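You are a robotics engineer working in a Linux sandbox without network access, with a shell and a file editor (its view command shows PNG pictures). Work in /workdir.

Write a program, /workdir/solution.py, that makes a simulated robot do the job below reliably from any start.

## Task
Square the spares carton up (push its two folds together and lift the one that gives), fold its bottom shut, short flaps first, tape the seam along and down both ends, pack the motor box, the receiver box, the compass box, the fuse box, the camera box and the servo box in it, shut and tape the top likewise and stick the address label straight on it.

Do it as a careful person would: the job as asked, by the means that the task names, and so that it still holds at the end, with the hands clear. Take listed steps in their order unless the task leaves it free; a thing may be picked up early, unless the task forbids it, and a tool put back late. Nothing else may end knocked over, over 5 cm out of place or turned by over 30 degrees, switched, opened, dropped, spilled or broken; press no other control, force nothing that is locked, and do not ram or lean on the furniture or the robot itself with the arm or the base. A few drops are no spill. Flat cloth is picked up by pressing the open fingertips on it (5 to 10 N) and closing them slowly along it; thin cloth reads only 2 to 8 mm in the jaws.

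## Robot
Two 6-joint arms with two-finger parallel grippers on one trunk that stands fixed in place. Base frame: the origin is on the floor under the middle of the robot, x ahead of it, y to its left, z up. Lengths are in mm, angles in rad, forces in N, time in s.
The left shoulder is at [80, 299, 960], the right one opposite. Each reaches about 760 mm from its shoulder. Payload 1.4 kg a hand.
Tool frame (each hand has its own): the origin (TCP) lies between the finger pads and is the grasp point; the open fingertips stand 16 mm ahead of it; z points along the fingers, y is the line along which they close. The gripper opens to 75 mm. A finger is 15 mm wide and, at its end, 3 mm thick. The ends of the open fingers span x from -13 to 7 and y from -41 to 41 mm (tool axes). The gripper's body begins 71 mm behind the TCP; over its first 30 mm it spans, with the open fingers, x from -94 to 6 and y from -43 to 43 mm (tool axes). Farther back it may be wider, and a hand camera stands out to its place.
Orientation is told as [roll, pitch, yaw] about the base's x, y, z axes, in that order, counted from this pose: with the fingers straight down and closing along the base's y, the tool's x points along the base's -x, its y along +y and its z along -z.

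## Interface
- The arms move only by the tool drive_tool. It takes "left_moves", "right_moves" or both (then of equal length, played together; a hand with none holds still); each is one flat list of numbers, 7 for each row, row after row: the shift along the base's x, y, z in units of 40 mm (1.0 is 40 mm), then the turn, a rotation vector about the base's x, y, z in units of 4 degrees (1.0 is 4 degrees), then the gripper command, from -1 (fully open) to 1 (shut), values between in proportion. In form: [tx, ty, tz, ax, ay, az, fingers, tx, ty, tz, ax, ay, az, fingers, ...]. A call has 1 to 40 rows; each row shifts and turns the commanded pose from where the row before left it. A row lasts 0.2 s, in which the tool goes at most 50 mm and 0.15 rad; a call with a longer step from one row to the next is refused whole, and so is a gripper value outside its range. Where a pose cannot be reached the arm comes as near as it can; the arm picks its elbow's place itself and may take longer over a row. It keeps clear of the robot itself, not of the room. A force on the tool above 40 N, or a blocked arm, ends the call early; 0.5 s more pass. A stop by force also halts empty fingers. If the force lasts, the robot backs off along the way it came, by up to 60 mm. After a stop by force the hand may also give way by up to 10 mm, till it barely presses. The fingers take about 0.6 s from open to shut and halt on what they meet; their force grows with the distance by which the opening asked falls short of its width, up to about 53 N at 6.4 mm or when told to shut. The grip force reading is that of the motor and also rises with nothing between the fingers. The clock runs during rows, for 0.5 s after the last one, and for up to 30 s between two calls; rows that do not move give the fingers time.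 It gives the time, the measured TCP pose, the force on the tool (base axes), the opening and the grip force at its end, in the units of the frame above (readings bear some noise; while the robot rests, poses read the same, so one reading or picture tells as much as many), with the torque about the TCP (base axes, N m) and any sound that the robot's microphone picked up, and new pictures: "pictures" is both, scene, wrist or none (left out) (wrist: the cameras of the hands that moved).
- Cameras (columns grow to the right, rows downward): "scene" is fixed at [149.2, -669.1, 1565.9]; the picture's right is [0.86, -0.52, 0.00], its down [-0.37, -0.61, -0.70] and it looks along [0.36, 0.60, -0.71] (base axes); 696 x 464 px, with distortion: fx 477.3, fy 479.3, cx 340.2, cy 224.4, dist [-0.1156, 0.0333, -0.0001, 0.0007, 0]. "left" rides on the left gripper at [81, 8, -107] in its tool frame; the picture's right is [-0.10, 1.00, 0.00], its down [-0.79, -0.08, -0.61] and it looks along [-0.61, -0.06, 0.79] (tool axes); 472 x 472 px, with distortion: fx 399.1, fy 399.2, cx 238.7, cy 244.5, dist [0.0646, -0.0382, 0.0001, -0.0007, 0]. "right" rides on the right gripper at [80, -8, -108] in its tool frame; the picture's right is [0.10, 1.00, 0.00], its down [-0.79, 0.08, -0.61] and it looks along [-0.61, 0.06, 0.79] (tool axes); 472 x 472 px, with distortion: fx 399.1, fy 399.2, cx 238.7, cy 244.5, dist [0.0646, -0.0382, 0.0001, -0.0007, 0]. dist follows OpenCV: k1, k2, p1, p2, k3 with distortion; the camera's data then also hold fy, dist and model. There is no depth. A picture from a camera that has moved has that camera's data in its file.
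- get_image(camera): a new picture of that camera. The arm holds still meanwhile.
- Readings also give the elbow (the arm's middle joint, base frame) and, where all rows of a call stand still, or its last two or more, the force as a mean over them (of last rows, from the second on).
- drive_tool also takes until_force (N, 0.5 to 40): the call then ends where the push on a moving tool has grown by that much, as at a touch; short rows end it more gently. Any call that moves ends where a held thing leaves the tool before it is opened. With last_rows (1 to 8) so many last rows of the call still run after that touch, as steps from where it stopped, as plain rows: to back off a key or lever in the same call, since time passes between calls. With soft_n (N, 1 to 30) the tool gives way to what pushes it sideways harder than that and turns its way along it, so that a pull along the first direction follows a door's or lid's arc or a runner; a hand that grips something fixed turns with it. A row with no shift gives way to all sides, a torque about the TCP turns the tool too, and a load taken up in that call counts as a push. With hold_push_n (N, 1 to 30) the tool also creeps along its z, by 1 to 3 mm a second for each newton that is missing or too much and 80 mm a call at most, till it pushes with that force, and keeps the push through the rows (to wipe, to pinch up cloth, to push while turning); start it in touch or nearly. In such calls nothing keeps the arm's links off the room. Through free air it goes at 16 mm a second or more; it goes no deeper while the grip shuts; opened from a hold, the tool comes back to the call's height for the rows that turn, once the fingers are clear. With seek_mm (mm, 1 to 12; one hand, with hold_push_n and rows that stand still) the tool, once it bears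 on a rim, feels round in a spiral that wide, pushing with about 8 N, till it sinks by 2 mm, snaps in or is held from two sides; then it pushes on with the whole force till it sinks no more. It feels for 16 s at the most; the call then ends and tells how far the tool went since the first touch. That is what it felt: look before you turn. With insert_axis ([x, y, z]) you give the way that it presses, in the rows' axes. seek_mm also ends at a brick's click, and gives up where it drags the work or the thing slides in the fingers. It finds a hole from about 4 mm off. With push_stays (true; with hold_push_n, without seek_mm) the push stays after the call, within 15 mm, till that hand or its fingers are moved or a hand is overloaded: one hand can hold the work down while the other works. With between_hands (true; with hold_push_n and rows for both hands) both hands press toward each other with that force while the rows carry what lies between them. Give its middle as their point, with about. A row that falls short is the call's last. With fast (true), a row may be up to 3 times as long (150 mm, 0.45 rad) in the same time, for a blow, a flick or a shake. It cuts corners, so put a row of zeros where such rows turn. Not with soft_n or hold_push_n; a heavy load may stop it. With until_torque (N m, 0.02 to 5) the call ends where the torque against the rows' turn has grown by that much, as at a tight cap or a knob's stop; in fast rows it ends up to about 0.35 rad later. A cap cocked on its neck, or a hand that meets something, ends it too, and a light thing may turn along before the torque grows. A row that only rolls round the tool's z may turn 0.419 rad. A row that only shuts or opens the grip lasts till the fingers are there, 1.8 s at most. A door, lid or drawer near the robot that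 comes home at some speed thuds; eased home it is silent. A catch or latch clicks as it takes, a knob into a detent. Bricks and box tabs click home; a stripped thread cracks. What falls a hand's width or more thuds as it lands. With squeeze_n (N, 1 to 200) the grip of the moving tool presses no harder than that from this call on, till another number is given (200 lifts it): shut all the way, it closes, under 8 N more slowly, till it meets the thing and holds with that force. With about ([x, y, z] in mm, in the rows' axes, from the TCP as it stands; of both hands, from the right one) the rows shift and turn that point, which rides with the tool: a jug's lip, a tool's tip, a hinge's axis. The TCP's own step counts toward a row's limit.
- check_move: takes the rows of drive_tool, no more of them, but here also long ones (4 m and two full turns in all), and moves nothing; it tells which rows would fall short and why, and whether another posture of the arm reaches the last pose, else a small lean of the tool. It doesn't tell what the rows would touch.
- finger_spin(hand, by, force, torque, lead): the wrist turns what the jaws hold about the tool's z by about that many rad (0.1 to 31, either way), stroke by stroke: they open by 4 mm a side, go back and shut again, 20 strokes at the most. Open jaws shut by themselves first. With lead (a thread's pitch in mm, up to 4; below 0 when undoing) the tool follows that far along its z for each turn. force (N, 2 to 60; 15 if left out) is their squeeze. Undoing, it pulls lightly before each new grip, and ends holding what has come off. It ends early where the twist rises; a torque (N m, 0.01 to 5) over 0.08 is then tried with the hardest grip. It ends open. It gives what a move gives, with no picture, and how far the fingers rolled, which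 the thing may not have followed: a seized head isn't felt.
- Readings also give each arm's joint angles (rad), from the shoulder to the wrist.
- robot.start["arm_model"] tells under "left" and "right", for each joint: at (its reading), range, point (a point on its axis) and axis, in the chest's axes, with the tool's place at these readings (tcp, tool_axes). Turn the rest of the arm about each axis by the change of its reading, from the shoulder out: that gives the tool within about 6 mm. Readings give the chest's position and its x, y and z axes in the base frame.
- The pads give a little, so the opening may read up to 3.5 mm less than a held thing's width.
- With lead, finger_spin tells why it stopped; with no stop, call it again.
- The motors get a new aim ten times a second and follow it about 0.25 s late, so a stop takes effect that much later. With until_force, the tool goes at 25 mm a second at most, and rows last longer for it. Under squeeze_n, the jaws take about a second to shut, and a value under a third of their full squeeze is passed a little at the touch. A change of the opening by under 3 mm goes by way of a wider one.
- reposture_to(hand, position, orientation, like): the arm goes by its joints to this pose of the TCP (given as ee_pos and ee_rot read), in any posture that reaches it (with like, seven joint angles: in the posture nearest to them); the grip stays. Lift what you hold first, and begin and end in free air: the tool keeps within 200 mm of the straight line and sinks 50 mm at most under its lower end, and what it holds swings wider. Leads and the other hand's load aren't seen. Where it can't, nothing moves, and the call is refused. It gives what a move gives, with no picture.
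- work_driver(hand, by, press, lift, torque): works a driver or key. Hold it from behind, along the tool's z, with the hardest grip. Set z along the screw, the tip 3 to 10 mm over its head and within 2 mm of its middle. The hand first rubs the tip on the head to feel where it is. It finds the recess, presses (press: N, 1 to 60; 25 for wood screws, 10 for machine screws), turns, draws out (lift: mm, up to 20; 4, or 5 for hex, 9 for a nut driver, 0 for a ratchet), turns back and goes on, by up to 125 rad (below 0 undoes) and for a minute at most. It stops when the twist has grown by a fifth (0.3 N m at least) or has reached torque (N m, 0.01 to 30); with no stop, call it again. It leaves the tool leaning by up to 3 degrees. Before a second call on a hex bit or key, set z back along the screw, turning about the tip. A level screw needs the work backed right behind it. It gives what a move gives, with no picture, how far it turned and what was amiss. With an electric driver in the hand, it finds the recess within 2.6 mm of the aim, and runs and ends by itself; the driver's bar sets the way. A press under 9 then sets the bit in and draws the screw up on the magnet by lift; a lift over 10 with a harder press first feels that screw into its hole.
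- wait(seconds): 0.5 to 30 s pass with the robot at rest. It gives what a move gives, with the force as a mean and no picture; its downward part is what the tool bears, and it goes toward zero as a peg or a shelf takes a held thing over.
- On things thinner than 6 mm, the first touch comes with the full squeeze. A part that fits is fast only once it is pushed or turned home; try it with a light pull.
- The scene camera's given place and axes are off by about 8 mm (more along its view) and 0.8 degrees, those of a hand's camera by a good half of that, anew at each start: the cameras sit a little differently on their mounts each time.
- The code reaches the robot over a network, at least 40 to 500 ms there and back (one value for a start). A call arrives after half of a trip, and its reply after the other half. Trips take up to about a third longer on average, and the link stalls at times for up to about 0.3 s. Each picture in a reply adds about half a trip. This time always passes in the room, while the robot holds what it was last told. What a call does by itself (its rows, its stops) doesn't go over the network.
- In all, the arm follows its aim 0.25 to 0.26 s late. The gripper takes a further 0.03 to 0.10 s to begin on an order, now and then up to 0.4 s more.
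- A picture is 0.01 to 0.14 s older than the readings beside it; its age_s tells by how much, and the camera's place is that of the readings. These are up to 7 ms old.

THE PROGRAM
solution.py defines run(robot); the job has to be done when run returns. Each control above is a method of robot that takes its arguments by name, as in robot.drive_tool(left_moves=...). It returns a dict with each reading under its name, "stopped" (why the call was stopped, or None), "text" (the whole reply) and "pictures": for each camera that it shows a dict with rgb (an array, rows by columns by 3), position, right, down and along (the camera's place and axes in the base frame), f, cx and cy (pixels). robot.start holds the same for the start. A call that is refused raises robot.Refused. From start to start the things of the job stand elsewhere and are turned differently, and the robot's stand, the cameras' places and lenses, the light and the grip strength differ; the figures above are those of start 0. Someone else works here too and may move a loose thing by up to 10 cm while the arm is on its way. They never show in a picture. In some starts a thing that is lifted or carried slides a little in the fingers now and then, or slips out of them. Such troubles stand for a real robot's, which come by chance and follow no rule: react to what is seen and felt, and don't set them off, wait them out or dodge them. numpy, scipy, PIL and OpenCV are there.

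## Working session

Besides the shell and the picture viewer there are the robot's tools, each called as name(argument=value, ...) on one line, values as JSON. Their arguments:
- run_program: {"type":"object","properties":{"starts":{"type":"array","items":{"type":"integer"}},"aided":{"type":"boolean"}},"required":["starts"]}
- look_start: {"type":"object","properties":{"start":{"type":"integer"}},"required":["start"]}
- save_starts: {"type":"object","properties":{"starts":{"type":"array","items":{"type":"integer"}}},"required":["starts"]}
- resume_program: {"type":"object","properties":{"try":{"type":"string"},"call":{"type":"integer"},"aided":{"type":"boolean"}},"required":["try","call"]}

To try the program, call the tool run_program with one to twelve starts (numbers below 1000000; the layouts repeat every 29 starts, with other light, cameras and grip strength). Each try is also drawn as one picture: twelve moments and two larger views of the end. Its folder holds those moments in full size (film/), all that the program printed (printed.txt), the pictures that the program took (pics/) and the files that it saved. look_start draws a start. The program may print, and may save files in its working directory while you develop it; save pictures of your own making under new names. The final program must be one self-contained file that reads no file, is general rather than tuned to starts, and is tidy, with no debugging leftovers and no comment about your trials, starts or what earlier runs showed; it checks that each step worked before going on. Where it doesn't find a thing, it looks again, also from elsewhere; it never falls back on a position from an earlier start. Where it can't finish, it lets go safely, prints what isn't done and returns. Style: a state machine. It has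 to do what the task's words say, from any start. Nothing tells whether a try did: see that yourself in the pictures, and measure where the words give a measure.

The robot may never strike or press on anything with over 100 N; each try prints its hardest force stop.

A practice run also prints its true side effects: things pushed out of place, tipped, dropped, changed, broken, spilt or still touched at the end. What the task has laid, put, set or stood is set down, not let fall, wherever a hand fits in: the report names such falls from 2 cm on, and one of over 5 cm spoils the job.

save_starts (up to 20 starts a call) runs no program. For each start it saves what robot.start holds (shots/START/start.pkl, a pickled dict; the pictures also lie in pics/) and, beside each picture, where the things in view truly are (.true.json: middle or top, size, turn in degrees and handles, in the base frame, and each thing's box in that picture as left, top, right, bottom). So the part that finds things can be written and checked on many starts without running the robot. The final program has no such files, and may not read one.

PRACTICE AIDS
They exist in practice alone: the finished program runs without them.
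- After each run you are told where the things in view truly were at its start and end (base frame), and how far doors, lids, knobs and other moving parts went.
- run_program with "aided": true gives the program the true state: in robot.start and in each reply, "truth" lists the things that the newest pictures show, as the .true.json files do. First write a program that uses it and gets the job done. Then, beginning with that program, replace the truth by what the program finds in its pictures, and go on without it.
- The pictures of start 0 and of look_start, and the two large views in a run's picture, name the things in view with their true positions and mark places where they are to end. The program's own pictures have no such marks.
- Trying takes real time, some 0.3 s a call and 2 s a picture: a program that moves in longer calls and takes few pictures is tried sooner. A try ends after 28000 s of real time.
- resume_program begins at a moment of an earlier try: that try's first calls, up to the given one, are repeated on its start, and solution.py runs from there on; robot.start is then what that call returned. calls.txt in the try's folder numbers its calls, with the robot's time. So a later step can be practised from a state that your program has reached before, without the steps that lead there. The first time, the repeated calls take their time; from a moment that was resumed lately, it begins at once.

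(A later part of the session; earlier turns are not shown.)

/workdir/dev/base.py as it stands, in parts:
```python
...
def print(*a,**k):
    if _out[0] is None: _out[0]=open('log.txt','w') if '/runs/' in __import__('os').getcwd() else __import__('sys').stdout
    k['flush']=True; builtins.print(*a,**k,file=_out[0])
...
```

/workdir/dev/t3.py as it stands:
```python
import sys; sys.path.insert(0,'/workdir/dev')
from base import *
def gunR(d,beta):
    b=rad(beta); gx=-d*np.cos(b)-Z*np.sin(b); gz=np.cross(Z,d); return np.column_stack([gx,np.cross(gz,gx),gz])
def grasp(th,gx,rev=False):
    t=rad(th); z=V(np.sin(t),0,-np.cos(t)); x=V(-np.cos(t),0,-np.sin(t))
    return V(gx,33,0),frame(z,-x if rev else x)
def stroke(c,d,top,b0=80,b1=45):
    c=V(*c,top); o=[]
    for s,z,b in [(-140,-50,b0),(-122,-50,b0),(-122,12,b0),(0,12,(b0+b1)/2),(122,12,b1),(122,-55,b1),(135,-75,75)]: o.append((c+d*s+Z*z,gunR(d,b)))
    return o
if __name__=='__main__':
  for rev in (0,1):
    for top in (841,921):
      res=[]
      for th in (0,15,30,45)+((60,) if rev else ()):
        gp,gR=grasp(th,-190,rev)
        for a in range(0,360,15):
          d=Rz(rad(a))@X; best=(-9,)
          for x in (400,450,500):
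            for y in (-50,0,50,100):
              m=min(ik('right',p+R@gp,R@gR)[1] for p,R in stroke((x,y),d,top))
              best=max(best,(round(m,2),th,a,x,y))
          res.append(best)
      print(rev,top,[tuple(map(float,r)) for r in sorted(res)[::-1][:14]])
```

View /workdir/start0/pics/000_scene.png

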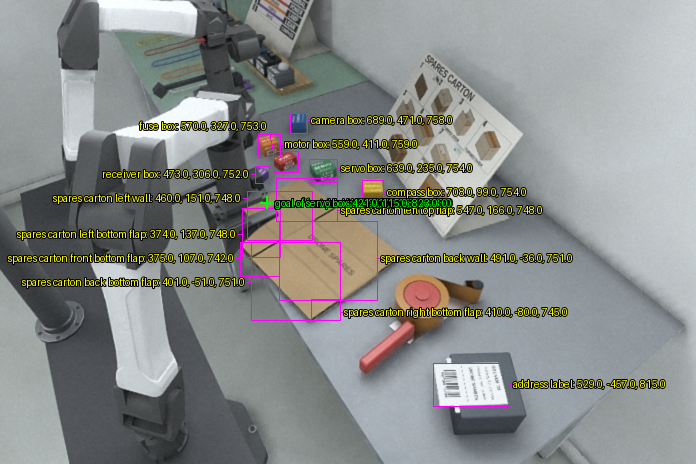

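```bash
cd /workdir; ls runs/020_start0 runs/020_start0/film; dev/lg 020 300; cat dev/base.py | sed -n 1,200p
```

```text
runs/020_start0:
calls.txt
film
film.png
log.pkl
log.txt
p081_scene.png
p086_scene.png
p087_left.png
p090_scene.png
pics
printed.txt
solution.py

runs/020_start0/film:
00_129s.png
01_129s.png
02_137s.png
03_137s.png
04_142s.png
05_142s.png
06_147s.png
07_147s.png
08_153s.png
09_153s.png
10_153s.png
11_153s.png
resumed 76 131.0 131.0
#77 t=132 L[411 172 978] e[2 -2 -2] r0 F[-0 -1 -0] w0 | lb=67 rb=65 th=87 
#78 t=137 R[442 -2 978] e[-1 -2 2] r1 F[1 1 0] w0 | lb=67 rb=65 th=87 
#79 t=139 R[439 -4 916] e[-4 -4 -5] r2 F[2 1 3] w0 | lb=95 rb=106 th=88 
#80 t=142 L[519 105 1014] e[1 1 -3] r1 F[0 0 1] w0 | lb=96 rb=106 th=88 
#81 pic scene | lb=96 rb=106 th=88
 carton [442 -1 871] u [ 0.27 -0.96 -0. ] v [-0. 0. -1.] th 88
#82 t=144 L[518 107 995] e[0 2 3] r1 F[-2 1 5] w0 | lb=96 rb=106 th=88 
#83 t=145 L[503 102 995] e[6 3 4] r1 F[1 1 4] w0 | bb=8 lb=96 rb=106 th=88 
#84 t=146 L[489 99 992] e[10 5 9] r3 F[4 1 6] w0 | bb=16 ft=4 lb=97 rb=107 th=88 
 .. #85 left gap 1 row 1/2 finger 26
#85 t=147 L[475 94 988] e[12 5 17] r4 F[4 2 8] w0 | bb=27 ft=4 lb=97 rb=107 th=88 
#86 pic scene | bb=28 ft=4 lb=97 rb=107 th=88
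#87 pic left | bb=28 ft=4 lb=97 rb=107 th=88
 carton [438 -2 871] u [ 0.27 -0.96 0. ] v [ 0. 0. -1.] th 88
 .. #88 right gap -11 row 3/11 body 42
#88 t=150 R[442 -72 1007] e[-2 1 -4] r1 F[0 0 -0] w0 | bb=28 ft=4 lb=80 rb=91 th=88 
#89 t=153 L[420 97 894] e[-20 15 -32] r7 F[-2 -0 0] w0 | bb=13 lb=69 rb=88 th=88 
#90 pic scene | bb=13 lb=69 rb=88 th=88
 carton [388 -53 871] u [ 0.56 -0.83 -0. ] v [-0. 0. -1.] th 88
import numpy as np, pickle, time, cv2
from scipy.spatial.transform import Rotation as Rot
np.set_printoptions(precision=2, suppress=True, linewidth=200)
X, Y, Z = np.eye(3)
DOWN = np.diag([-1.0, 1.0, -1.0])
SIDE = {'left': 1.0, 'right': -1.0}
rad = np.radians; deg = np.degrees
def V(*a): return np.array(a, float)
def rpy2R(rpy): return Rot.from_euler('xyz', rpy).as_matrix() @ DOWN
def R2rpy(R): return Rot.from_matrix(R @ DOWN).as_euler('xyz')
def rotv(v): return Rot.from_rotvec(v).as_matrix()
def logR(R): return Rot.from_matrix(R).as_rotvec()
def Rx(a): c,s=np.cos(a),np.sin(a); return np.array([[1,0,0],[0,c,-s],[0,s,c]])
def Ry(a): c,s=np.cos(a),np.sin(a); return np.array([[c,0,s],[0,1,0],[-s,0,c]])
def Rz(a): c,s=np.cos(a),np.sin(a); return np.array([[c,-s,0],[s,c,0],[0,0,1]])
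def unit(v):
    v = np.asarray(v, float); return v / np.linalg.norm(v)
def frame(z, x):
    z = unit(z); x = np.asarray(x, float); x = unit(x - z * (x @ z))
    return np.column_stack([x, np.cross(z, x), z])
def ypr(yaw=0, pitch=0, roll=0):
    """degrees; pitch>0 raises the fingers toward the yaw direction; roll about the tool's z"""
    return Rz(rad(yaw)) @ Ry(-rad(pitch)) @ DOWN @ Rz(rad(roll))
# joints: yaw, shoulder, elbow, wrist pitch, wrist yaw (0 = straight), roll
QLO = V(-2.55, -1.536, 0.035, -1.536, -1.536, -2.059)
QHI = V(2.55, 2.059, 3.054, 1.536, 1.536, 2.059)
TOOL0 = np.array([[0, 0, 1], [0, 1, 0], [-1, 0, 0.]])
def qread(h, a):
    s = -SIDE[h]
    return V(s*a[0], a[1], a[3], a[4], -s*(a[5]-np.pi/2), s*a[6])
def fk(h, q, full=False):
    b = V(60, 300*SIDE[h], 960); R1 = Rz(q[0])
    p2 = b + R1 @ V(20, 0, 0); R2 = R1 @ Ry(q[1])
    p3 = p2 + R2 @ V(0, 0, 264); R3 = R2 @ Ry(q[2]-np.pi/2)
    p4 = p3 + R3 @ V(245, 0, 60); R4 = R3 @ Ry(q[3])
    p5 = p4 + R4 @ V(74, 0, 0); R5 = R4 @ Rz(q[4])
    R6 = R5 @ Rx(q[5]); p = p5 + R6 @ V(166.35, 0, -44)
    if full: return p, R6 @ TOOL0, np.array([b,p2,p3,p4,p5,p5]), np.array([Z,R1[:,1],R1[:,1],R1[:,1],R4[:,2],R5[:,0]])
    return p, R6 @ TOOL0
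def ik(h, p, R):
    w = p - 166.35*R[:,2] - 44*R[:,0] - V(60, 300*SIDE[h], 960)
    q1 = np.arctan2(w[1], w[0]); M = Rz(-q1) @ R @ TOOL0.T
    q5 = np.arcsin(np.clip(M[1,0],-1,1)); phi = np.arctan2(-M[2,0], M[0,0]); q6 = np.arctan2(-M[1,2], M[1,1])
    if phi < -2: phi += 2*np.pi
    r = np.hypot(w[0], w[1]) - 20 - 74*np.cos(phi); z = w[2] + 74*np.sin(phi)
    L1, L2 = 264., np.hypot(245, 60); d = np.hypot(r, z)
    c = (d*d - L1*L1 - L2*L2)/(2*L1*L2)
    bend = np.arccos(np.clip(c,-1,1))
    q2 = np.arctan2(r, z) - np.arctan2(L2*np.sin(bend), L1+L2*np.cos(bend))
    q3 = bend + np.arctan2(60,245)
    q = V(q1, q2, q3, phi - q2 - q3 + np.pi/2, q5, q6)
    margin = min((q-QLO).min(), (QHI-q).min(), (L1+L2-d-4)/100)
    return q, margin
class Bot:
    def __init__(s, robot, verbose=True):
        s.robot = robot; s.r = robot.start; s.n = 0; s.log=[]; s.verbose=verbose
        s.cmd = {h: s.pose(h) for h in SIDE}
        s.grip = {h: (1.0 if s.r[h+'_grip_force']>3 else float(np.clip(1-s.r[h+'_width']/37.5,-1,1))) for h in SIDE}
        s.truth={}; s.watch=['C']; s.keep(s.r,'start')
    def pose(s, h): return np.array(s.r[h+'_ee_pos'],float), rpy2R(s.r[h+'_ee_rot'])
    def q(s,h): return qread(h, s.r[h+'_joint angles'])
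    def force(s,h): return np.array(s.r[h+'_ft_force'])
    def keep(s, r, tag=''):
        s.r = {**s.r, **r} if 'left_ee_pos' not in r else r
        for t in r.get('truth') or []: s.truth[t['name'].replace('spares carton','C')] = dict(t, n=s.n)
        s.log.append(dict({k:v for k,v in r.items() if k!='pictures'}, tag=tag, n=s.n, cmd=dict(s.cmd), grip=dict(s.grip), pictures={c:{k:v for k,v in P.items() if k!='rgb'} for c,P in (r.get('pictures') or {}).items()}))
        for c,P in (r.get('pictures') or {}).items(): cv2.imwrite(f'p{s.n:03d}_{c}.png', np.ascontiguousarray(P['rgb'][:,:,::-1]))
        pickle.dump(s.log, open('log.pkl','wb'))
    def show(s, hands, tag=''):
        r = s.r
        extra = [l for l in r['text'].split('\n') if not l.startswith(('clock','left_','right_','chest','left joints','right joints'))]
        out=f"#{s.n} {tag} t={r['clock']}"
        for h in hands:
            p,R = s.pose(h)
            out+=f" | {h[0].upper()} p={p.round(1)} e={(p-s.cmd[h][0]).round(1)} eR={deg(logR(R@s.cmd[h][1].T)).round(1)} F={s.force(h)} w={r[h+'_width']} g={r[h+'_grip_force']}"
        print(out, ' '.join(extra), flush=True)
    def angles(s):
        o=[]
        for k,t in s.truth.items():
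            if t['n']!=s.n: continue
            if 'now' in t: o.append(''.join(w[:2] for w in k.split()[1:])+f"={t['now']:.0f}")
            elif k in s.watch: o.append(f"{k}:{t.get('centre',t.get('top'))} y{t['yaw']} t{t.get('tilt')}")
        print('      truth', ' '.join(sorted(o)))
    def play(s, paths, pics='none', tag='', **kw):
        """paths: hand -> list of (p, R, grip)"""
        N = max(len(v) for v in paths.values())
        paths = {h: list(v) + [v[-1]]*(N-len(v)) for h, v in paths.items()}
        for h,v in paths.items():
            m=[ik(h,p,R)[1] for p,R,g in v]
            if min(m)<0: i=int(np.argmin(m)); print('  !! unreachable',h,i,v[i][0],ik(h,*v[i][:2]))
        for a in range(0, N, 40):
            args = {}
            for h, v in paths.items():
                p0, R0 = s.cmd[h]; rows = []
                for p, R, g in v[a:a+40]:
                    rows += list((p-p0)/40) + list(deg(logR(R@R0.T))/4) + [g]
                    p0, R0 = p, R
                args[h+'_moves'] = [float(x) for x in rows]; s.cmd[h] = (p0, R0); s.grip[h] = g
            r = s.robot.drive_tool(pictures=pics if a+40>=N else 'none', **args, **kw); s.n += 1
            s.keep(r,tag); s.show(paths, tag)
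            if r.get('pictures'): s.angles()
            if r['stopped'] or 'out of reach' in r['text']:
                for h in paths: s.cmd[h] = s.pose(h)
                break
        return r
    def line(s, h, p=None, R=None, g=None, v=30., w=0.12, start=None):
        p0, R0 = (start or s.cmd[h])[:2]; p = p0 if p is None else np.array(p,float); R = R0 if R is None else R
        g = (start[2] if start else s.grip[h]) if g is None else g
        rv = logR(R@R0.T); n = int(max(np.linalg.norm(p-p0)/v, np.linalg.norm(rv)/w))+1
        return [(p0+(p-p0)*t, rotv(rv*t)@R0, g) for t in np.arange(1,n+1)/n]
    def via(s,h,pts,**kw):
        out=[]
        for pt in pts: out+=s.line(h,*pt,start=out[-1] if out else None,**kw)
        return out
    def joint(s, h, p, R, g=None, v=40., w=0.13):
        g = s.grip[h] if g is None else g
        q0 = np.clip(ik(h,*s.cmd[h])[0],QLO,QHI); q1,m = ik(h,np.array(p,float),R)
        if m<0: print('  !! unreachable goal',h,p,q1,m); q1=np.clip(q1,QLO+.01,QHI-.01); q1[2]=max(q1[2],0.5)
        P=[fk(h,q0+(q1-q0)*t) for t in np.linspace(0,1,21)]
        n=int(20*max(max(np.linalg.norm(a[0]-b[0])/v, np.linalg.norm(logR(a[1]@b[1].T))/w) for a,b in zip(P,P[1:])))+1
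        return [(*fk(h,q0+(q1-q0)*t), g) for t in np.arange(1,n+1)/n]
    def go(s, h, p=None, R=None, g=None, v=30., w=0.12, hold=0, **kw):
        l=s.line(h,p,R,g,v,w); return s.play({h: l+[l[-1]]*hold}, **kw)
    def jgo(s, h, p, R, g=None, hold=0, **kw):
        l=s.joint(h,p,R,g); return s.play({h: l+[l[-1]]*hold}, **kw)
    def pic(s, *cams):
        for c in cams:
            r = s.robot.get_image(camera=c); s.n += 1; s.keep(r,'pic'); print(f'#{s.n} pic {c}'); s.angles()
        return r
CAMP={'left':V(81,8,-107),'right':V(80,-8,-108)}
CAMD={'left':unit([-.61,-.06,.79]),'right':unit([-.61,.06,.79])}
def view(h, target, dist, R):
    """TCP place from which the hand's camera sees the target above the fingers"""
    d=unit(CAMD[h]+0.25*V(.79,0,.61))
    return np.array(target,float)-R@(CAMP[h]+dist*d)
KQ = V(80,80,80,10,10,10)*1000
def jac(h,q,at):
    p,R,P,A=fk(h,q,True); return np.vstack([np.cross(A,at-P).T,A.T])
def press(h,p,R,F,at=None):
    q,m=ik(h,np.array(p,float),R); at=p+16*R[:,2] if at is None else at
    return fk(h,q+jac(h,q,at)[:3].T@np.array(F,float)/KQ)
class Cam:
    def __init__(s,P,rgb=None):
        s.rgb=P.get('rgb') if rgb is None else rgb
        s.p=np.array(P['position'],float); U,_,W=np.linalg.svd(np.column_stack([P['right'],P['down'],P['along']])); s.R=U@W
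        s.K=np.array([[P['f'],0,P['cx']],[0,P.get('fy',P['f']),P['cy']],[0,0,1.]]); s.d=np.array(P.get('dist',[0]*5),float)
    def project(s,pts):
        c=(np.asarray(pts,float)-s.p)@s.R; z=np.maximum(c[...,2],1e-3); x=c[...,0]/z; y=c[...,1]/z
        r=np.minimum(x*x+y*y,1.5); k1,k2,p1,p2,k3=s.d; g=1+r*(k1+r*(k2+r*k3))
        return np.stack([(x*g+2*p1*x*y+p2*(r+2*x*x))*s.K[0,0]+s.K[0,2],(y*g+p1*(r+2*y*y)+2*p2*x*y)*s.K[1,1]+s.K[1,2]],-1)
    def ray(s,px):
        n=cv2.undistortPoints(np.asarray(px,float).reshape(-1,1,2),s.K,s.d).reshape(-1,2)
        return np.c_[n,np.ones(len(n))]@s.R.T
    def hit(s,px,z):
        d=s.ray(px); return s.p+d*((z-s.p[2])/d[:,2])[:,None]
    def ortho(s,o,u,v,nu,nv):
        g=o+np.arange(nu)[None,:,None]*u+np.arange(nv)[:,None,None]*v
        m=s.project(g).astype(np.float32)
        return cv2.remap(s.rgb,m[...,0],m[...,1],cv2.INTER_LINEAR)
def polyline(im,cam,pts,col=(255,0,0),closed=True,k=1):
    pts=np.array(pts,float); 
    if closed: pts=np.r_[pts,pts[:1]]
    d=np.concatenate([np.linspace(a,b,8) for a,b in zip(pts,pts[1:])])
    cv2.polylines(im,[np.clip(((cam.project(d)+.5)*k-.5)*16,-1e6,1e6).astype(np.int32)],False,col,1,cv2.LINE_AA,4)
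def resume(robot, run):
    import glob
    b=Bot(robot); L=pickle.load(open(glob.glob(f'/workdir/runs/{run}*/log.pkl')[0],'rb'))
    r=min([r for r in L if 'clock' in r],key=lambda r:abs(r['clock']-robot.start['clock']))
    print('resumed at',r['n'],r['clock'],robot.start['clock'],[(V(*r[h+'_ee_pos'])-robot.start[h+'_ee_pos']) for h in SIDE])
    b.cmd=dict(r['cmd']); b.n=r['n']; b.grip=dict(r.get('grip',b.grip))
    b.log=[x for x in L if x['n']<=b.n]
    for x in b.log:
        for t in x.get('truth') or []: b.truth[t['name'].replace('spares carton','C')] = dict(t, n=x['n'])
    return b
import builtins
_out=[None]
def print(*a,**k):
    if _out[0] is None: _out[0]=open('log.txt','w') if '/runs/' in __import__('os').getcwd() else __import__('sys').stdout
    k['flush']=True; builtins.print(*a,**k,file=_out[0])
class Fake:
    """follows commands exactly; for checking reach offline"""
    class Refused(Exception): pass
    def __init__(s,start):
        s.start=start; s.r=dict(start); s.P={h:(V(*start[h+'_ee_pos']),rpy2R(start[h+'_ee_rot'])) for h in SIDE}
    def drive_tool(s,pictures='none',**k):
        for h in SIDE:
            rows=np.array(k.get(h+'_moves',[])).reshape(-1,7)
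            for r in rows:
                assert np.linalg.norm(r[:3])*40<=50 and np.linalg.norm(rad(r[3:6]*4))<=.15, r
                s.P[h]=(s.P[h][0]+r[:3]*40,rotv(rad(r[3:6]*4))@s.P[h][1])
            s.r[h+'_ee_pos']=s.P[h][0]; s.r[h+'_ee_rot']=R2rpy(s.P[h][1])
        s.r['clock']=round(s.r['clock']+.7+.2*max(len(k.get(h+'_moves',[])) for h in SIDE)/7,1)
        return dict(s.r,stopped=None,text='',pictures={})
    def wait(s,seconds): return s.drive_tool()
    def get_image(s,camera): return dict(stopped=None,text='',pictures={})
def loaded(h,p,R,loads):
    """command pose at which the arm rests at p,R while it exerts the forces F at the points"""
    q,m=ik(h,np.array(p,float),R)
    if m<0: print('  !! unreachable (loaded)',h,p,q,round(m,2))
    return fk(h,q+sum(jac(h,q,at)[:3].T@np.array(F,float) for at,F in loads)/KQ)
```

View /workdir/runs/020_start0/film.png

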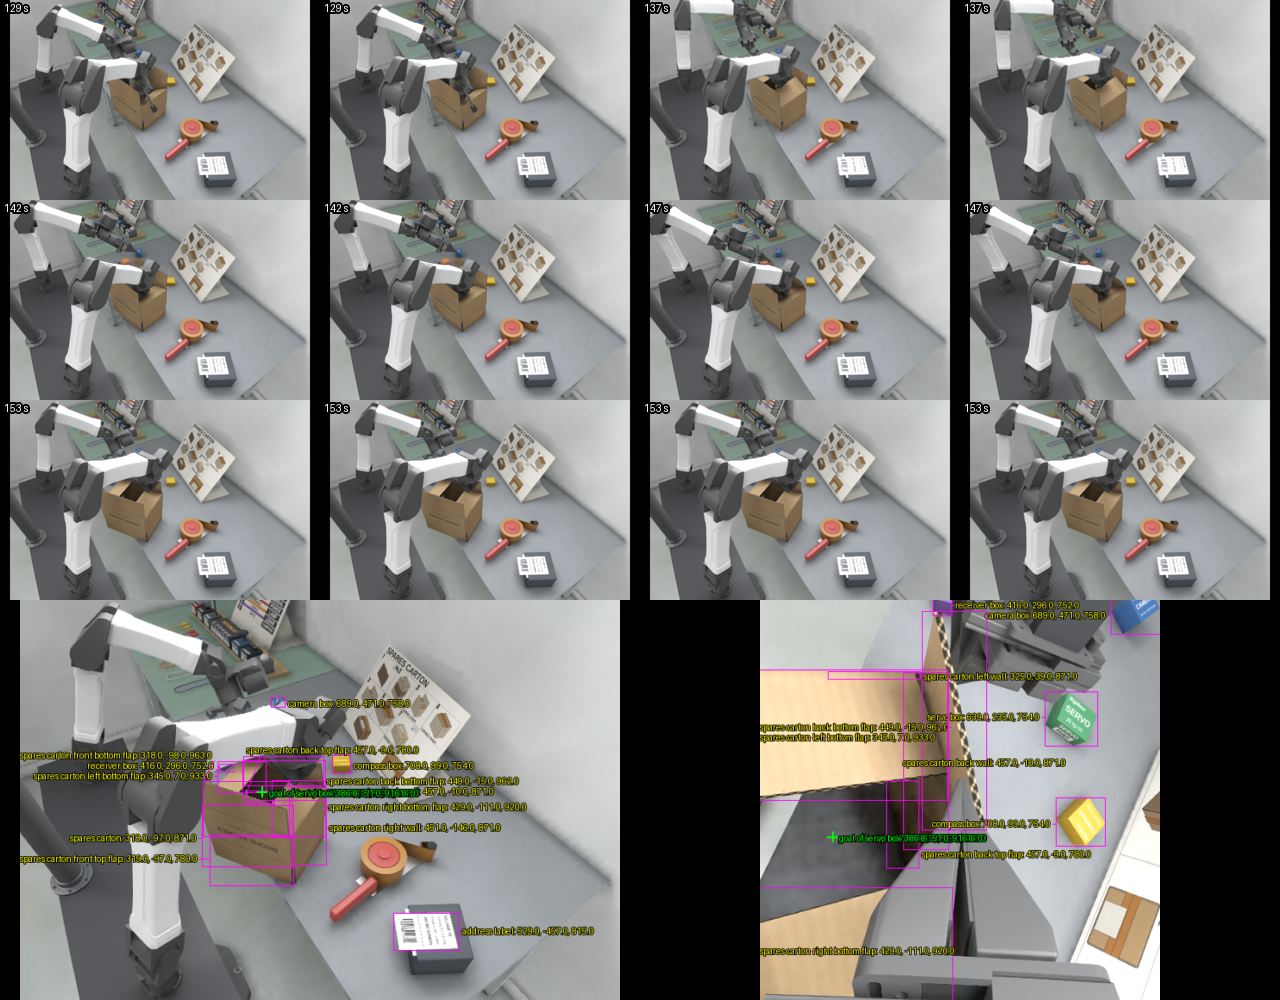

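```bash
cd /workdir; ls v; cat shots/0/pics/000_scene.true.json | python3 -c "
import json,sys
d=json.load(sys.stdin)
for k,v in d.items():
    if k!='things': print(k,v)
for t in d['things']: print({k:v for k,v in t.items() if k!='box'})
"; cat runs/018_start0/solution.py
```

```text
a.png
m0.png
m1.png
m2.png
time_s 0.0
{'name': 'spares carton', 'centre': [465.0, 122.0, 742.0], 'size': [220.0, 101.0, 4.0], 'yaw': -81.0, 'tilt': 0, 'foot_top_z': [740.0, 743.0]}
{'name': 'motor box', 'centre': [559.0, 411.0, 759.0], 'size': [46.0, 46.0, 38.0], 'yaw': -7.0, 'tilt': 0, 'foot_top_z': [740.0, 778.0]}
{'name': 'spares carton inside', 'top': [421.0, 115.0, 823.0], 'size': [208.0, 148.0], 'yaw': -81.0}
{'name': 'receiver box', 'centre': [473.0, 306.0, 752.0], 'size': [58.0, 38.0, 24.0], 'yaw': -152.0, 'tilt': 0, 'foot_top_z': [740.0, 764.0]}
{'name': 'compass box', 'centre': [708.0, 99.0, 754.0], 'size': [50.0, 50.0, 28.0], 'yaw': 151.0, 'tilt': 0, 'foot_top_z': [740.0, 768.0]}
{'name': 'fuse box', 'centre': [570.0, 327.0, 753.0], 'size': [56.0, 36.0, 26.0], 'yaw': 9.0, 'tilt': 0, 'foot_top_z': [740.0, 766.0]}
{'name': 'camera box', 'centre': [689.0, 471.0, 758.0], 'size': [56.0, 44.0, 36.0], 'yaw': 60.0, 'tilt': 0, 'foot_top_z': [740.0, 776.0]}
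{'name': 'servo box', 'centre': [639.0, 235.0, 754.0], 'size': [60.0, 48.0, 28.0], 'yaw': -5.0, 'tilt': 0, 'foot_top_z': [740.0, 768.0]}
{'name': 'address label', 'centre': [529.0, -457.0, 815.0], 'size': [76.0, 114.0, 0.0], 'yaw': -121.0, 'tilt': 0, 'foot_top_z': [814.0, 816.0]}
{'name': 'spares carton back bottom flap', 'centre': [401.0, -51.0, 751.0], 'handles': [[375.0, -91.0, 751.0]], 'moves': 'turns', 'axis': [0.16, -0.99, 0.0], 'pivot': [441.0, -44.0, 751.0], 'now': 0.0, 'shut_open': [90.0, 0.0]}
{'name': 'spares carton right bottom flap', 'centre': [410.0, -80.0, 745.0], 'handles': [[374.0, -60.0, 744.0]], 'moves': 'turns', 'axis': [-0.16, 0.99, -0.03], 'pivot': [450.0, -73.0, 745.0], 'now': -0.0, 'shut_open': [90.0, 0.0]}
{'name': 'spares carton left bottom flap', 'centre': [374.0, 137.0, 748.0], 'handles': [[347.0, 107.0, 749.0]], 'moves': 'turns', 'axis': [0.16, -0.99, 0.03], 'pivot': [414.0, 144.0, 748.0], 'now': 0.0, 'shut_open': [90.0, 0.0]}
{'name': 'spares carton left wall', 'centre': [460.0, 151.0, 748.0], 'moves': 'turns', 'axis': [-0.99, -0.16, 0.0], 'pivot': [474.0, 73.0, 749.0], 'now': 2.0, 'shut_open': [90.0, 0.0]}
{'name': 'spares carton front bottom flap', 'centre': [375.0, 107.0, 742.0], 'handles': [[338.0, 137.0, 742.0]], 'moves': 'turns', 'axis': [-0.16, 0.99, 0.0], 'pivot': [415.0, 114.0, 742.0], 'now': 0.0, 'shut_open': [90.0, 0.0]}
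{'name': 'spares carton left top flap', 'centre': [547.0, 166.0, 748.0], 'handles': [[579.0, 171.0, 748.0]], 'moves': 'turns', 'axis': [-0.16, 0.99, -0.03], 'pivot': [507.0, 159.0, 748.0], 'now': 0.0, 'shut_open': [90.0, 0.0]}
{'name': 'spares carton back wall', 'centre': [491.0, -36.0, 751.0], 'moves': 'turns', 'axis': [-0.99, -0.16, 0.0], 'pivot': [509.0, -145.0, 749.0], 'now': 178.0, 'shut_open': [90.0, 0.0]}
import sys; sys.path.insert(0,'/workdir/dev')
from dv import *
from b_things import *
class B(Dev,Mover):
    def obstacles(s): return [PLINTH,*s.C.panels().values(),Block(vec(552,-271,769),turn(Z*rad(10)),vec(153,62,29)),Block(vec(419,287,752),np.eye(3),vec(35,35,12))]
    def look(s,*c):
        s.pic('scene',*c); r=s.true_carton(len(c))
        if r: s.C=replace(s.C,middle=r[0],axes=r[1],shear=np.degrees(r[2]))
def run(robot):
    b=B(robot).boot('017')
    u=heading(-75); b.C=Carton(vec(485,86,823),np.c_[u,np.cross(Z,u),Z],94)
    def clamp(h,C,gap,F=0,ph=40,lean=55):
        u,v,w=C.axes.T; n=-u*SIDE[h]; f=swing(np.cross(Z,u),-Z,ph)
        return Aim.at(C.middle+n*(113+gap)-v*28,frame(swing(f,-n,lean),-n),0,-n*F,vec(5,0,16))
    b.move(right=b.right.aim.shifted(vec(0,-40,10)))
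    b.travel(**{h:clamp(h,b.C,40) for h in SIDE})
    b.move(speed=50,**{h:[clamp(h,b.C,0),clamp(h,b.C,0,5)] for h in SIDE})
    C=b.C; M=C.axes; M2=np.c_[-Y,-Z,X]; c2=vec(430,0,871); rv=turn_of(M2@M.T); P=[]
    for t in np.linspace(0,1,13):
        Mt=turn(rv*t)@M; ct=C.middle+(c2-C.middle)*t; ct[2]=740+131*abs(Mt[2,1])+83*abs(Mt[2,2])+15; P.append((Carton(ct,Mt),40+70*t))
    b.C=Carton(vec(2000,0,0),M)
    for k in (0,4,8):
        b.move(speed=80,**{h:[clamp(h,c,0,5,ph) for c,ph in P[k:k+5]] for h in SIDE}); b.true_carton(0)
    b.C=C=Carton(c2,M2)
    b.move(speed=40,**{h:[clamp(h,C,0,5,110),clamp(h,C,0,0,110),clamp(h,C,40,0,110)] for h in SIDE}); b.look()
    C=b.C
    def sf(h,a,r=62,off=4):
        m,n,_,_=C.wall(h); tip=m+Z*47+r*swing(Z,-n,a)+off*swing(n,Z,a)
        R=frame(swing(-Z,-n,np.interp(a,[0,90,150],[45,35,25]))+X*.1,n)
        return Aim.at(tip,R,point=vec(np.interp(a,[60,150],[-10,4]),0,16))
    b.travel(**{h:sf(h,0,off=30) for h in SIDE})
    b.C=replace(C,flaps={('left',-1):170,('right',-1):170})
    for mx in (90,120,150):
        b.move(**{h:[sf(h,a) for a in range(0,mx+1,10)] for h in SIDE}); b.pic('scene')
        b.move(**{h:[sf(h,a) for a in range(mx,-1,-10)] for h in SIDE}); b.look('left','right')
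```

```bash
cd /workdir; for d in runs/*; do echo $d $(ls $d | grep '^p[0-9]' | tr '\n' ' ' | sed 's/.png//g; s/_scene/s/g; s/_left/l/g; s/_right/r/g'); done; cat dev/mont.py dev/gun.py
```

```text
runs/003_start0
runs/004_start0 p000l p000r p000s p001r p008r p009r p010r p011r p012r p013r p016r p019l p020l p021l p023s p025l p025s p027l p029l p031l p032r p034l
runs/005_start0 p000l p000r p000s p002l p002r p002s p003l p003r p003s p004s p005s p006s p007s p008s p009l p009r p009s p010l p010r p010s p011l p011r p011s p012l p012r p012s p013l p013r p013s
runs/006_start0 p000l p000r p000s p006l p006r p006s p007l p007r p007s p008l p008r p008s p009l p009r p009s p010l p010r p010s p011l p011r p011s p012l p012r p012s p013l p013r p013s
runs/007_start0 p000l p000r p000s p001l p001r p002l p002r p007l p007r p007s p008l p008r p008s p009l p009r p009s p010l p010r p010s p011l p011r p011s p012l p012r p012s p013l p013r p013s p014l p014r p014s p015l p015r p015s
runs/008_start0 p000l p000r p000s p004l p004r p004s p015l p016r
runs/009_start0 p000l p000r p000s p004l p004r p004s p018l p019r p020s
runs/010_start0 p015l p015r p015s p019l p019r p019s
runs/011_start0 p018l p018r p018s p022l p022r p022s p024l p024r p024s
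runs/012_start0 p000l p000r p000s p027s p032s p037s p043r p043s
runs/013_start0 p000l p000r p000s p027s p032s p037s p043r p043s
runs/014_start0 p000r p000s p044l p044r p044s p046r p046s p048l p050l p053r p053s p054r p054s p056r p056s p058l
runs/015_start0 p061l p062r p064r p069l p070r p072l p073r p076l p077r p079l p080r p082l p083r p085l p086r p088l p089r p090r p090s p091l
runs/016_start0 p000l p000r p000s p009r p009s p016s p021s p022s p027s p028s
runs/017_start0 p000r p000s p049s p051l p051r p051s p052l p052r p052s p054s p055l p055r p055s p056l p056r p056s p057l p057r p057s p058l p058r p058s p059l p059r p059s p060l p060r p060s p061l p061r p061s p062l p062r p062s
runs/018_start0 p059s p063s p065s p066l p067r p069s p071s p072l p073r p075s p077s p078l p079r
runs/019_start0 p080s p082s p085s p088s p090s p091l p093s p094r p106s p109s p112s p113l p118s p119l
runs/020_start0 p081s p086s p087l p090s
import sys, cv2, numpy as np, glob, os
def mont(files, out, cols=4, size=None):
    ims=[]
    for f in files:
        im=cv2.imread(f)
        if im is None: continue
        H=size or 472
        im=cv2.resize(im,(int(im.shape[1]*H/im.shape[0]),H),interpolation=cv2.INTER_AREA if H<im.shape[0] else cv2.INTER_CUBIC)
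        cv2.putText(im,os.path.basename(f)[:-4],(4,16),0,0.55,(0,0,255),2)
        ims.append(im)
    rows=[np.hstack(ims[i:i+cols]) for i in range(0,len(ims),cols)]
    W=max(r.shape[1] for r in rows)
    cv2.imwrite(out,np.vstack([np.pad(r,((0,0),(0,W-r.shape[1]),(0,0))) for r in rows]))
if __name__=='__main__':
    mont(sys.argv[3:],'/workdir/v/a.png',int(sys.argv[1]),int(sys.argv[2]))
from base import *
from t3 import gunR, grasp
class Gun:
    def __init__(s,b,o,d,th=20,gx=-178):
        s.b=b; s.o=o; s.d=d; s.gp,s.gR=grasp(th,gx,True)
    def at(s,a,z,be,F=(0,0,0),t=0):
        GR=gunR(s.d,be); Gp=s.o+s.d*a+Z*z+np.cross(Z,s.d)*t
        return (*loaded('right',Gp+GR@s.gp,GR@s.gR,[(Gp+GR@V(-122,42,0),4.6*Z),(Gp,F)]),1)
    def rep(s):
        b,d=s.b,s.d; p,R=b.pose('right'); GR=R@s.gR.T; Gp=p-GR@s.gp-s.o; F=b.force('right')+4.6*Z
        print('      roller s,t,z',V(Gp@d,Gp@np.cross(Z,d),Gp[2]).round(0),'beta',round(deg(np.arctan2(-GR[2,0],-GR[:,0]@d)),1),'gz',V(GR[:,2]@d,GR[2,2]),'Fd,z',V(F@d,F[2]).round(1))
    def mv(s,*a,v=8,w=.06,**k):
        s.b.play({'right':s.b.via('right',[s.at(*x) for x in a],v=v,w=w)},**k); s.rep()
def turn_gun(b,c,yaw,shift,by):
    GR=Rz(rad(yaw)); Gp=V(*c)+GR@V(141,-50,0)
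    gp,gR=grasp(20,-205); p=Gp+GR@gp; R=GR@gR
    L=lambda p,R:(*loaded('right',p,R,[(p+R@gR.T@V(83,9,0),4.6*Z)]),1)
    b.jgo('right',p-R[:,2]*80,R,-.6); b.go('right',p-Z*3,v=15); b.go('right',g=1,hold=3)
    T=Rz(rad(by)); R2=T@R; p2=p+shift
    b.play({'right':b.via('right',[L(p+Z*30,R),L(p2+Z*30,R),L(p2+Z*30,Rz(rad(by/2))@R),L(p2+Z*30,R2),L(p2,R2),(p2-Z*3,R2,1)],v=12,w=.08)})
    b.go('right',g=-.6,hold=1); b.go('right',p2-R2[:,2]*80)
    return p2+T@(Gp-p),T@GR
def take_gun(b,Gp,GR,th=20):
    gp,gR=grasp(th,-180,True); p=Gp+GR@gp; R=GR@gR
    b.jgo('right',p-R[:,2]*80,R,-.6)
    b.go('right',p-Z*3,v=15); b.go('right',g=1,hold=3,pics='both')
    b.go('right',p+Z*170,v=15)
```

```bash
cd /workdir; python3 dev/mont.py 4 400 runs/004_start0/p0{08,09,10,11,12,13,16}_right.png runs/014_start0/p0{48,50,58}_left.png runs/015_start0/p0{61,72}_left.png
```

```text
(no output)
```

View /workdir/v/a.png

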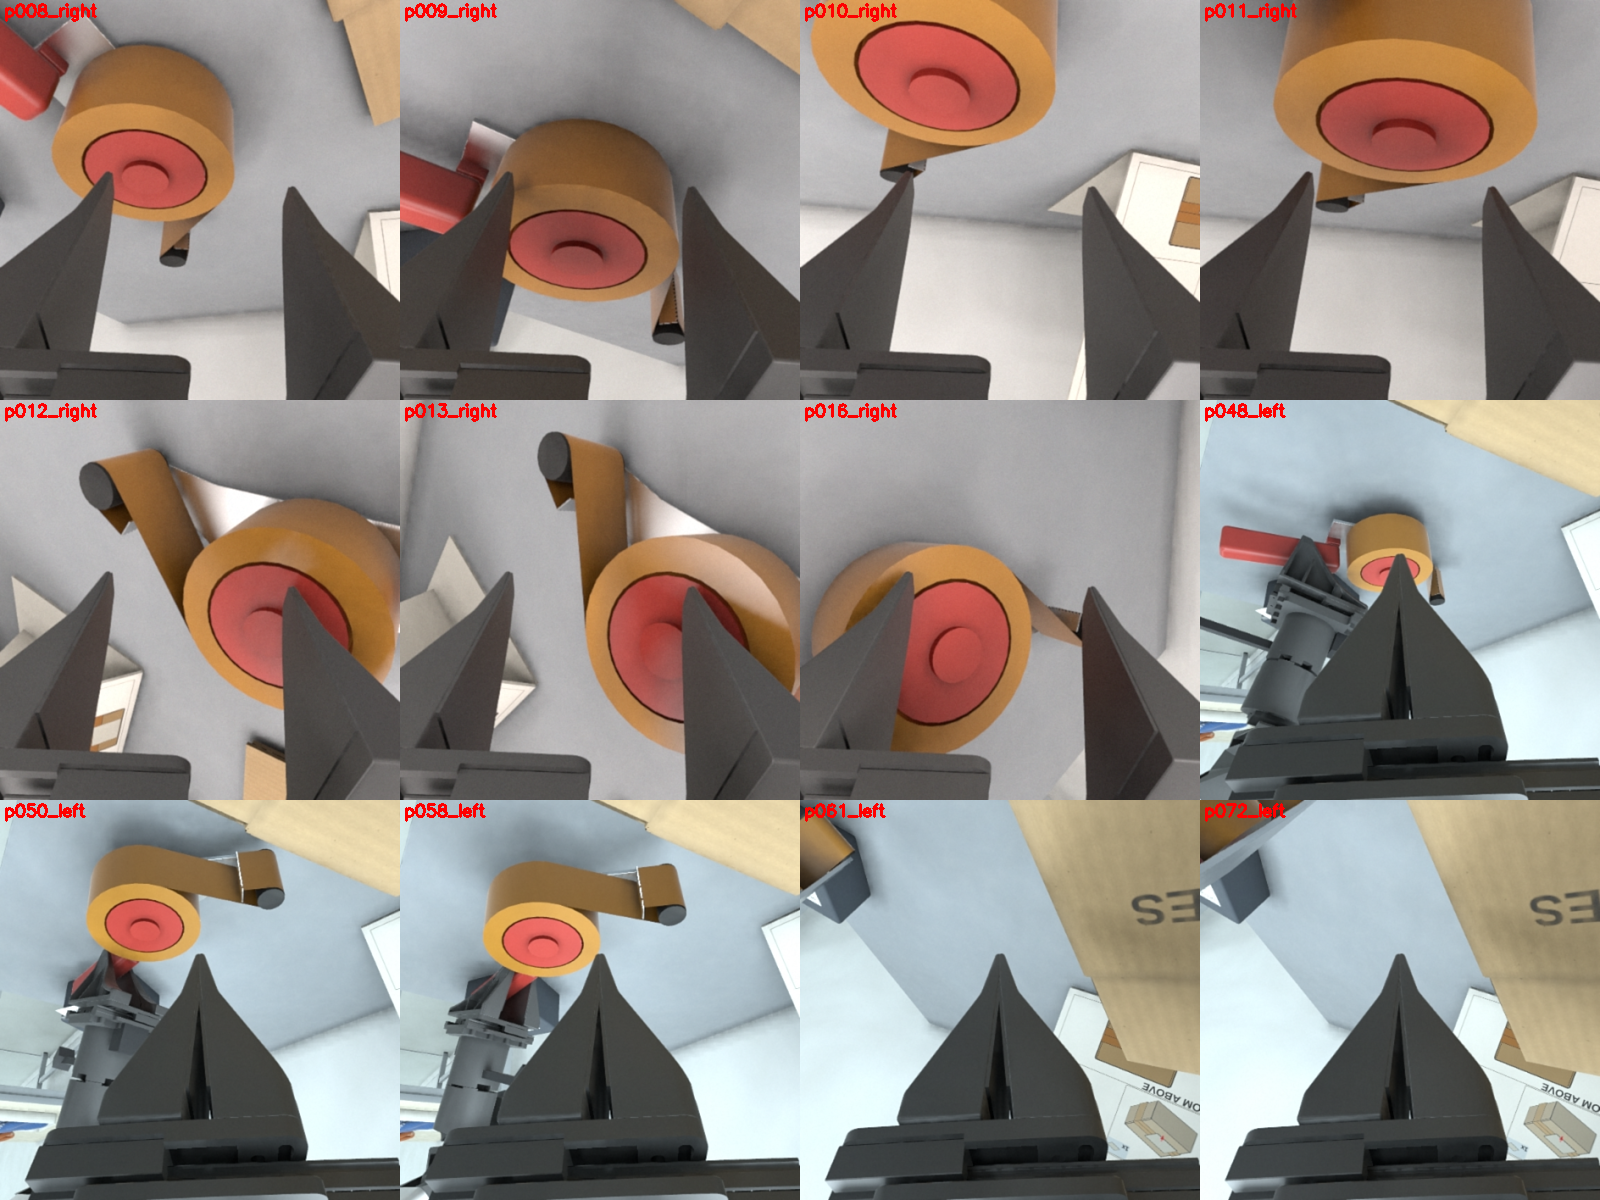

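```bash
cd /workdir; python3 dev/mont.py 3 560 runs/004_start0/p0{19,20,21,25,27,29}_left.png
```

```text
(no output)
```

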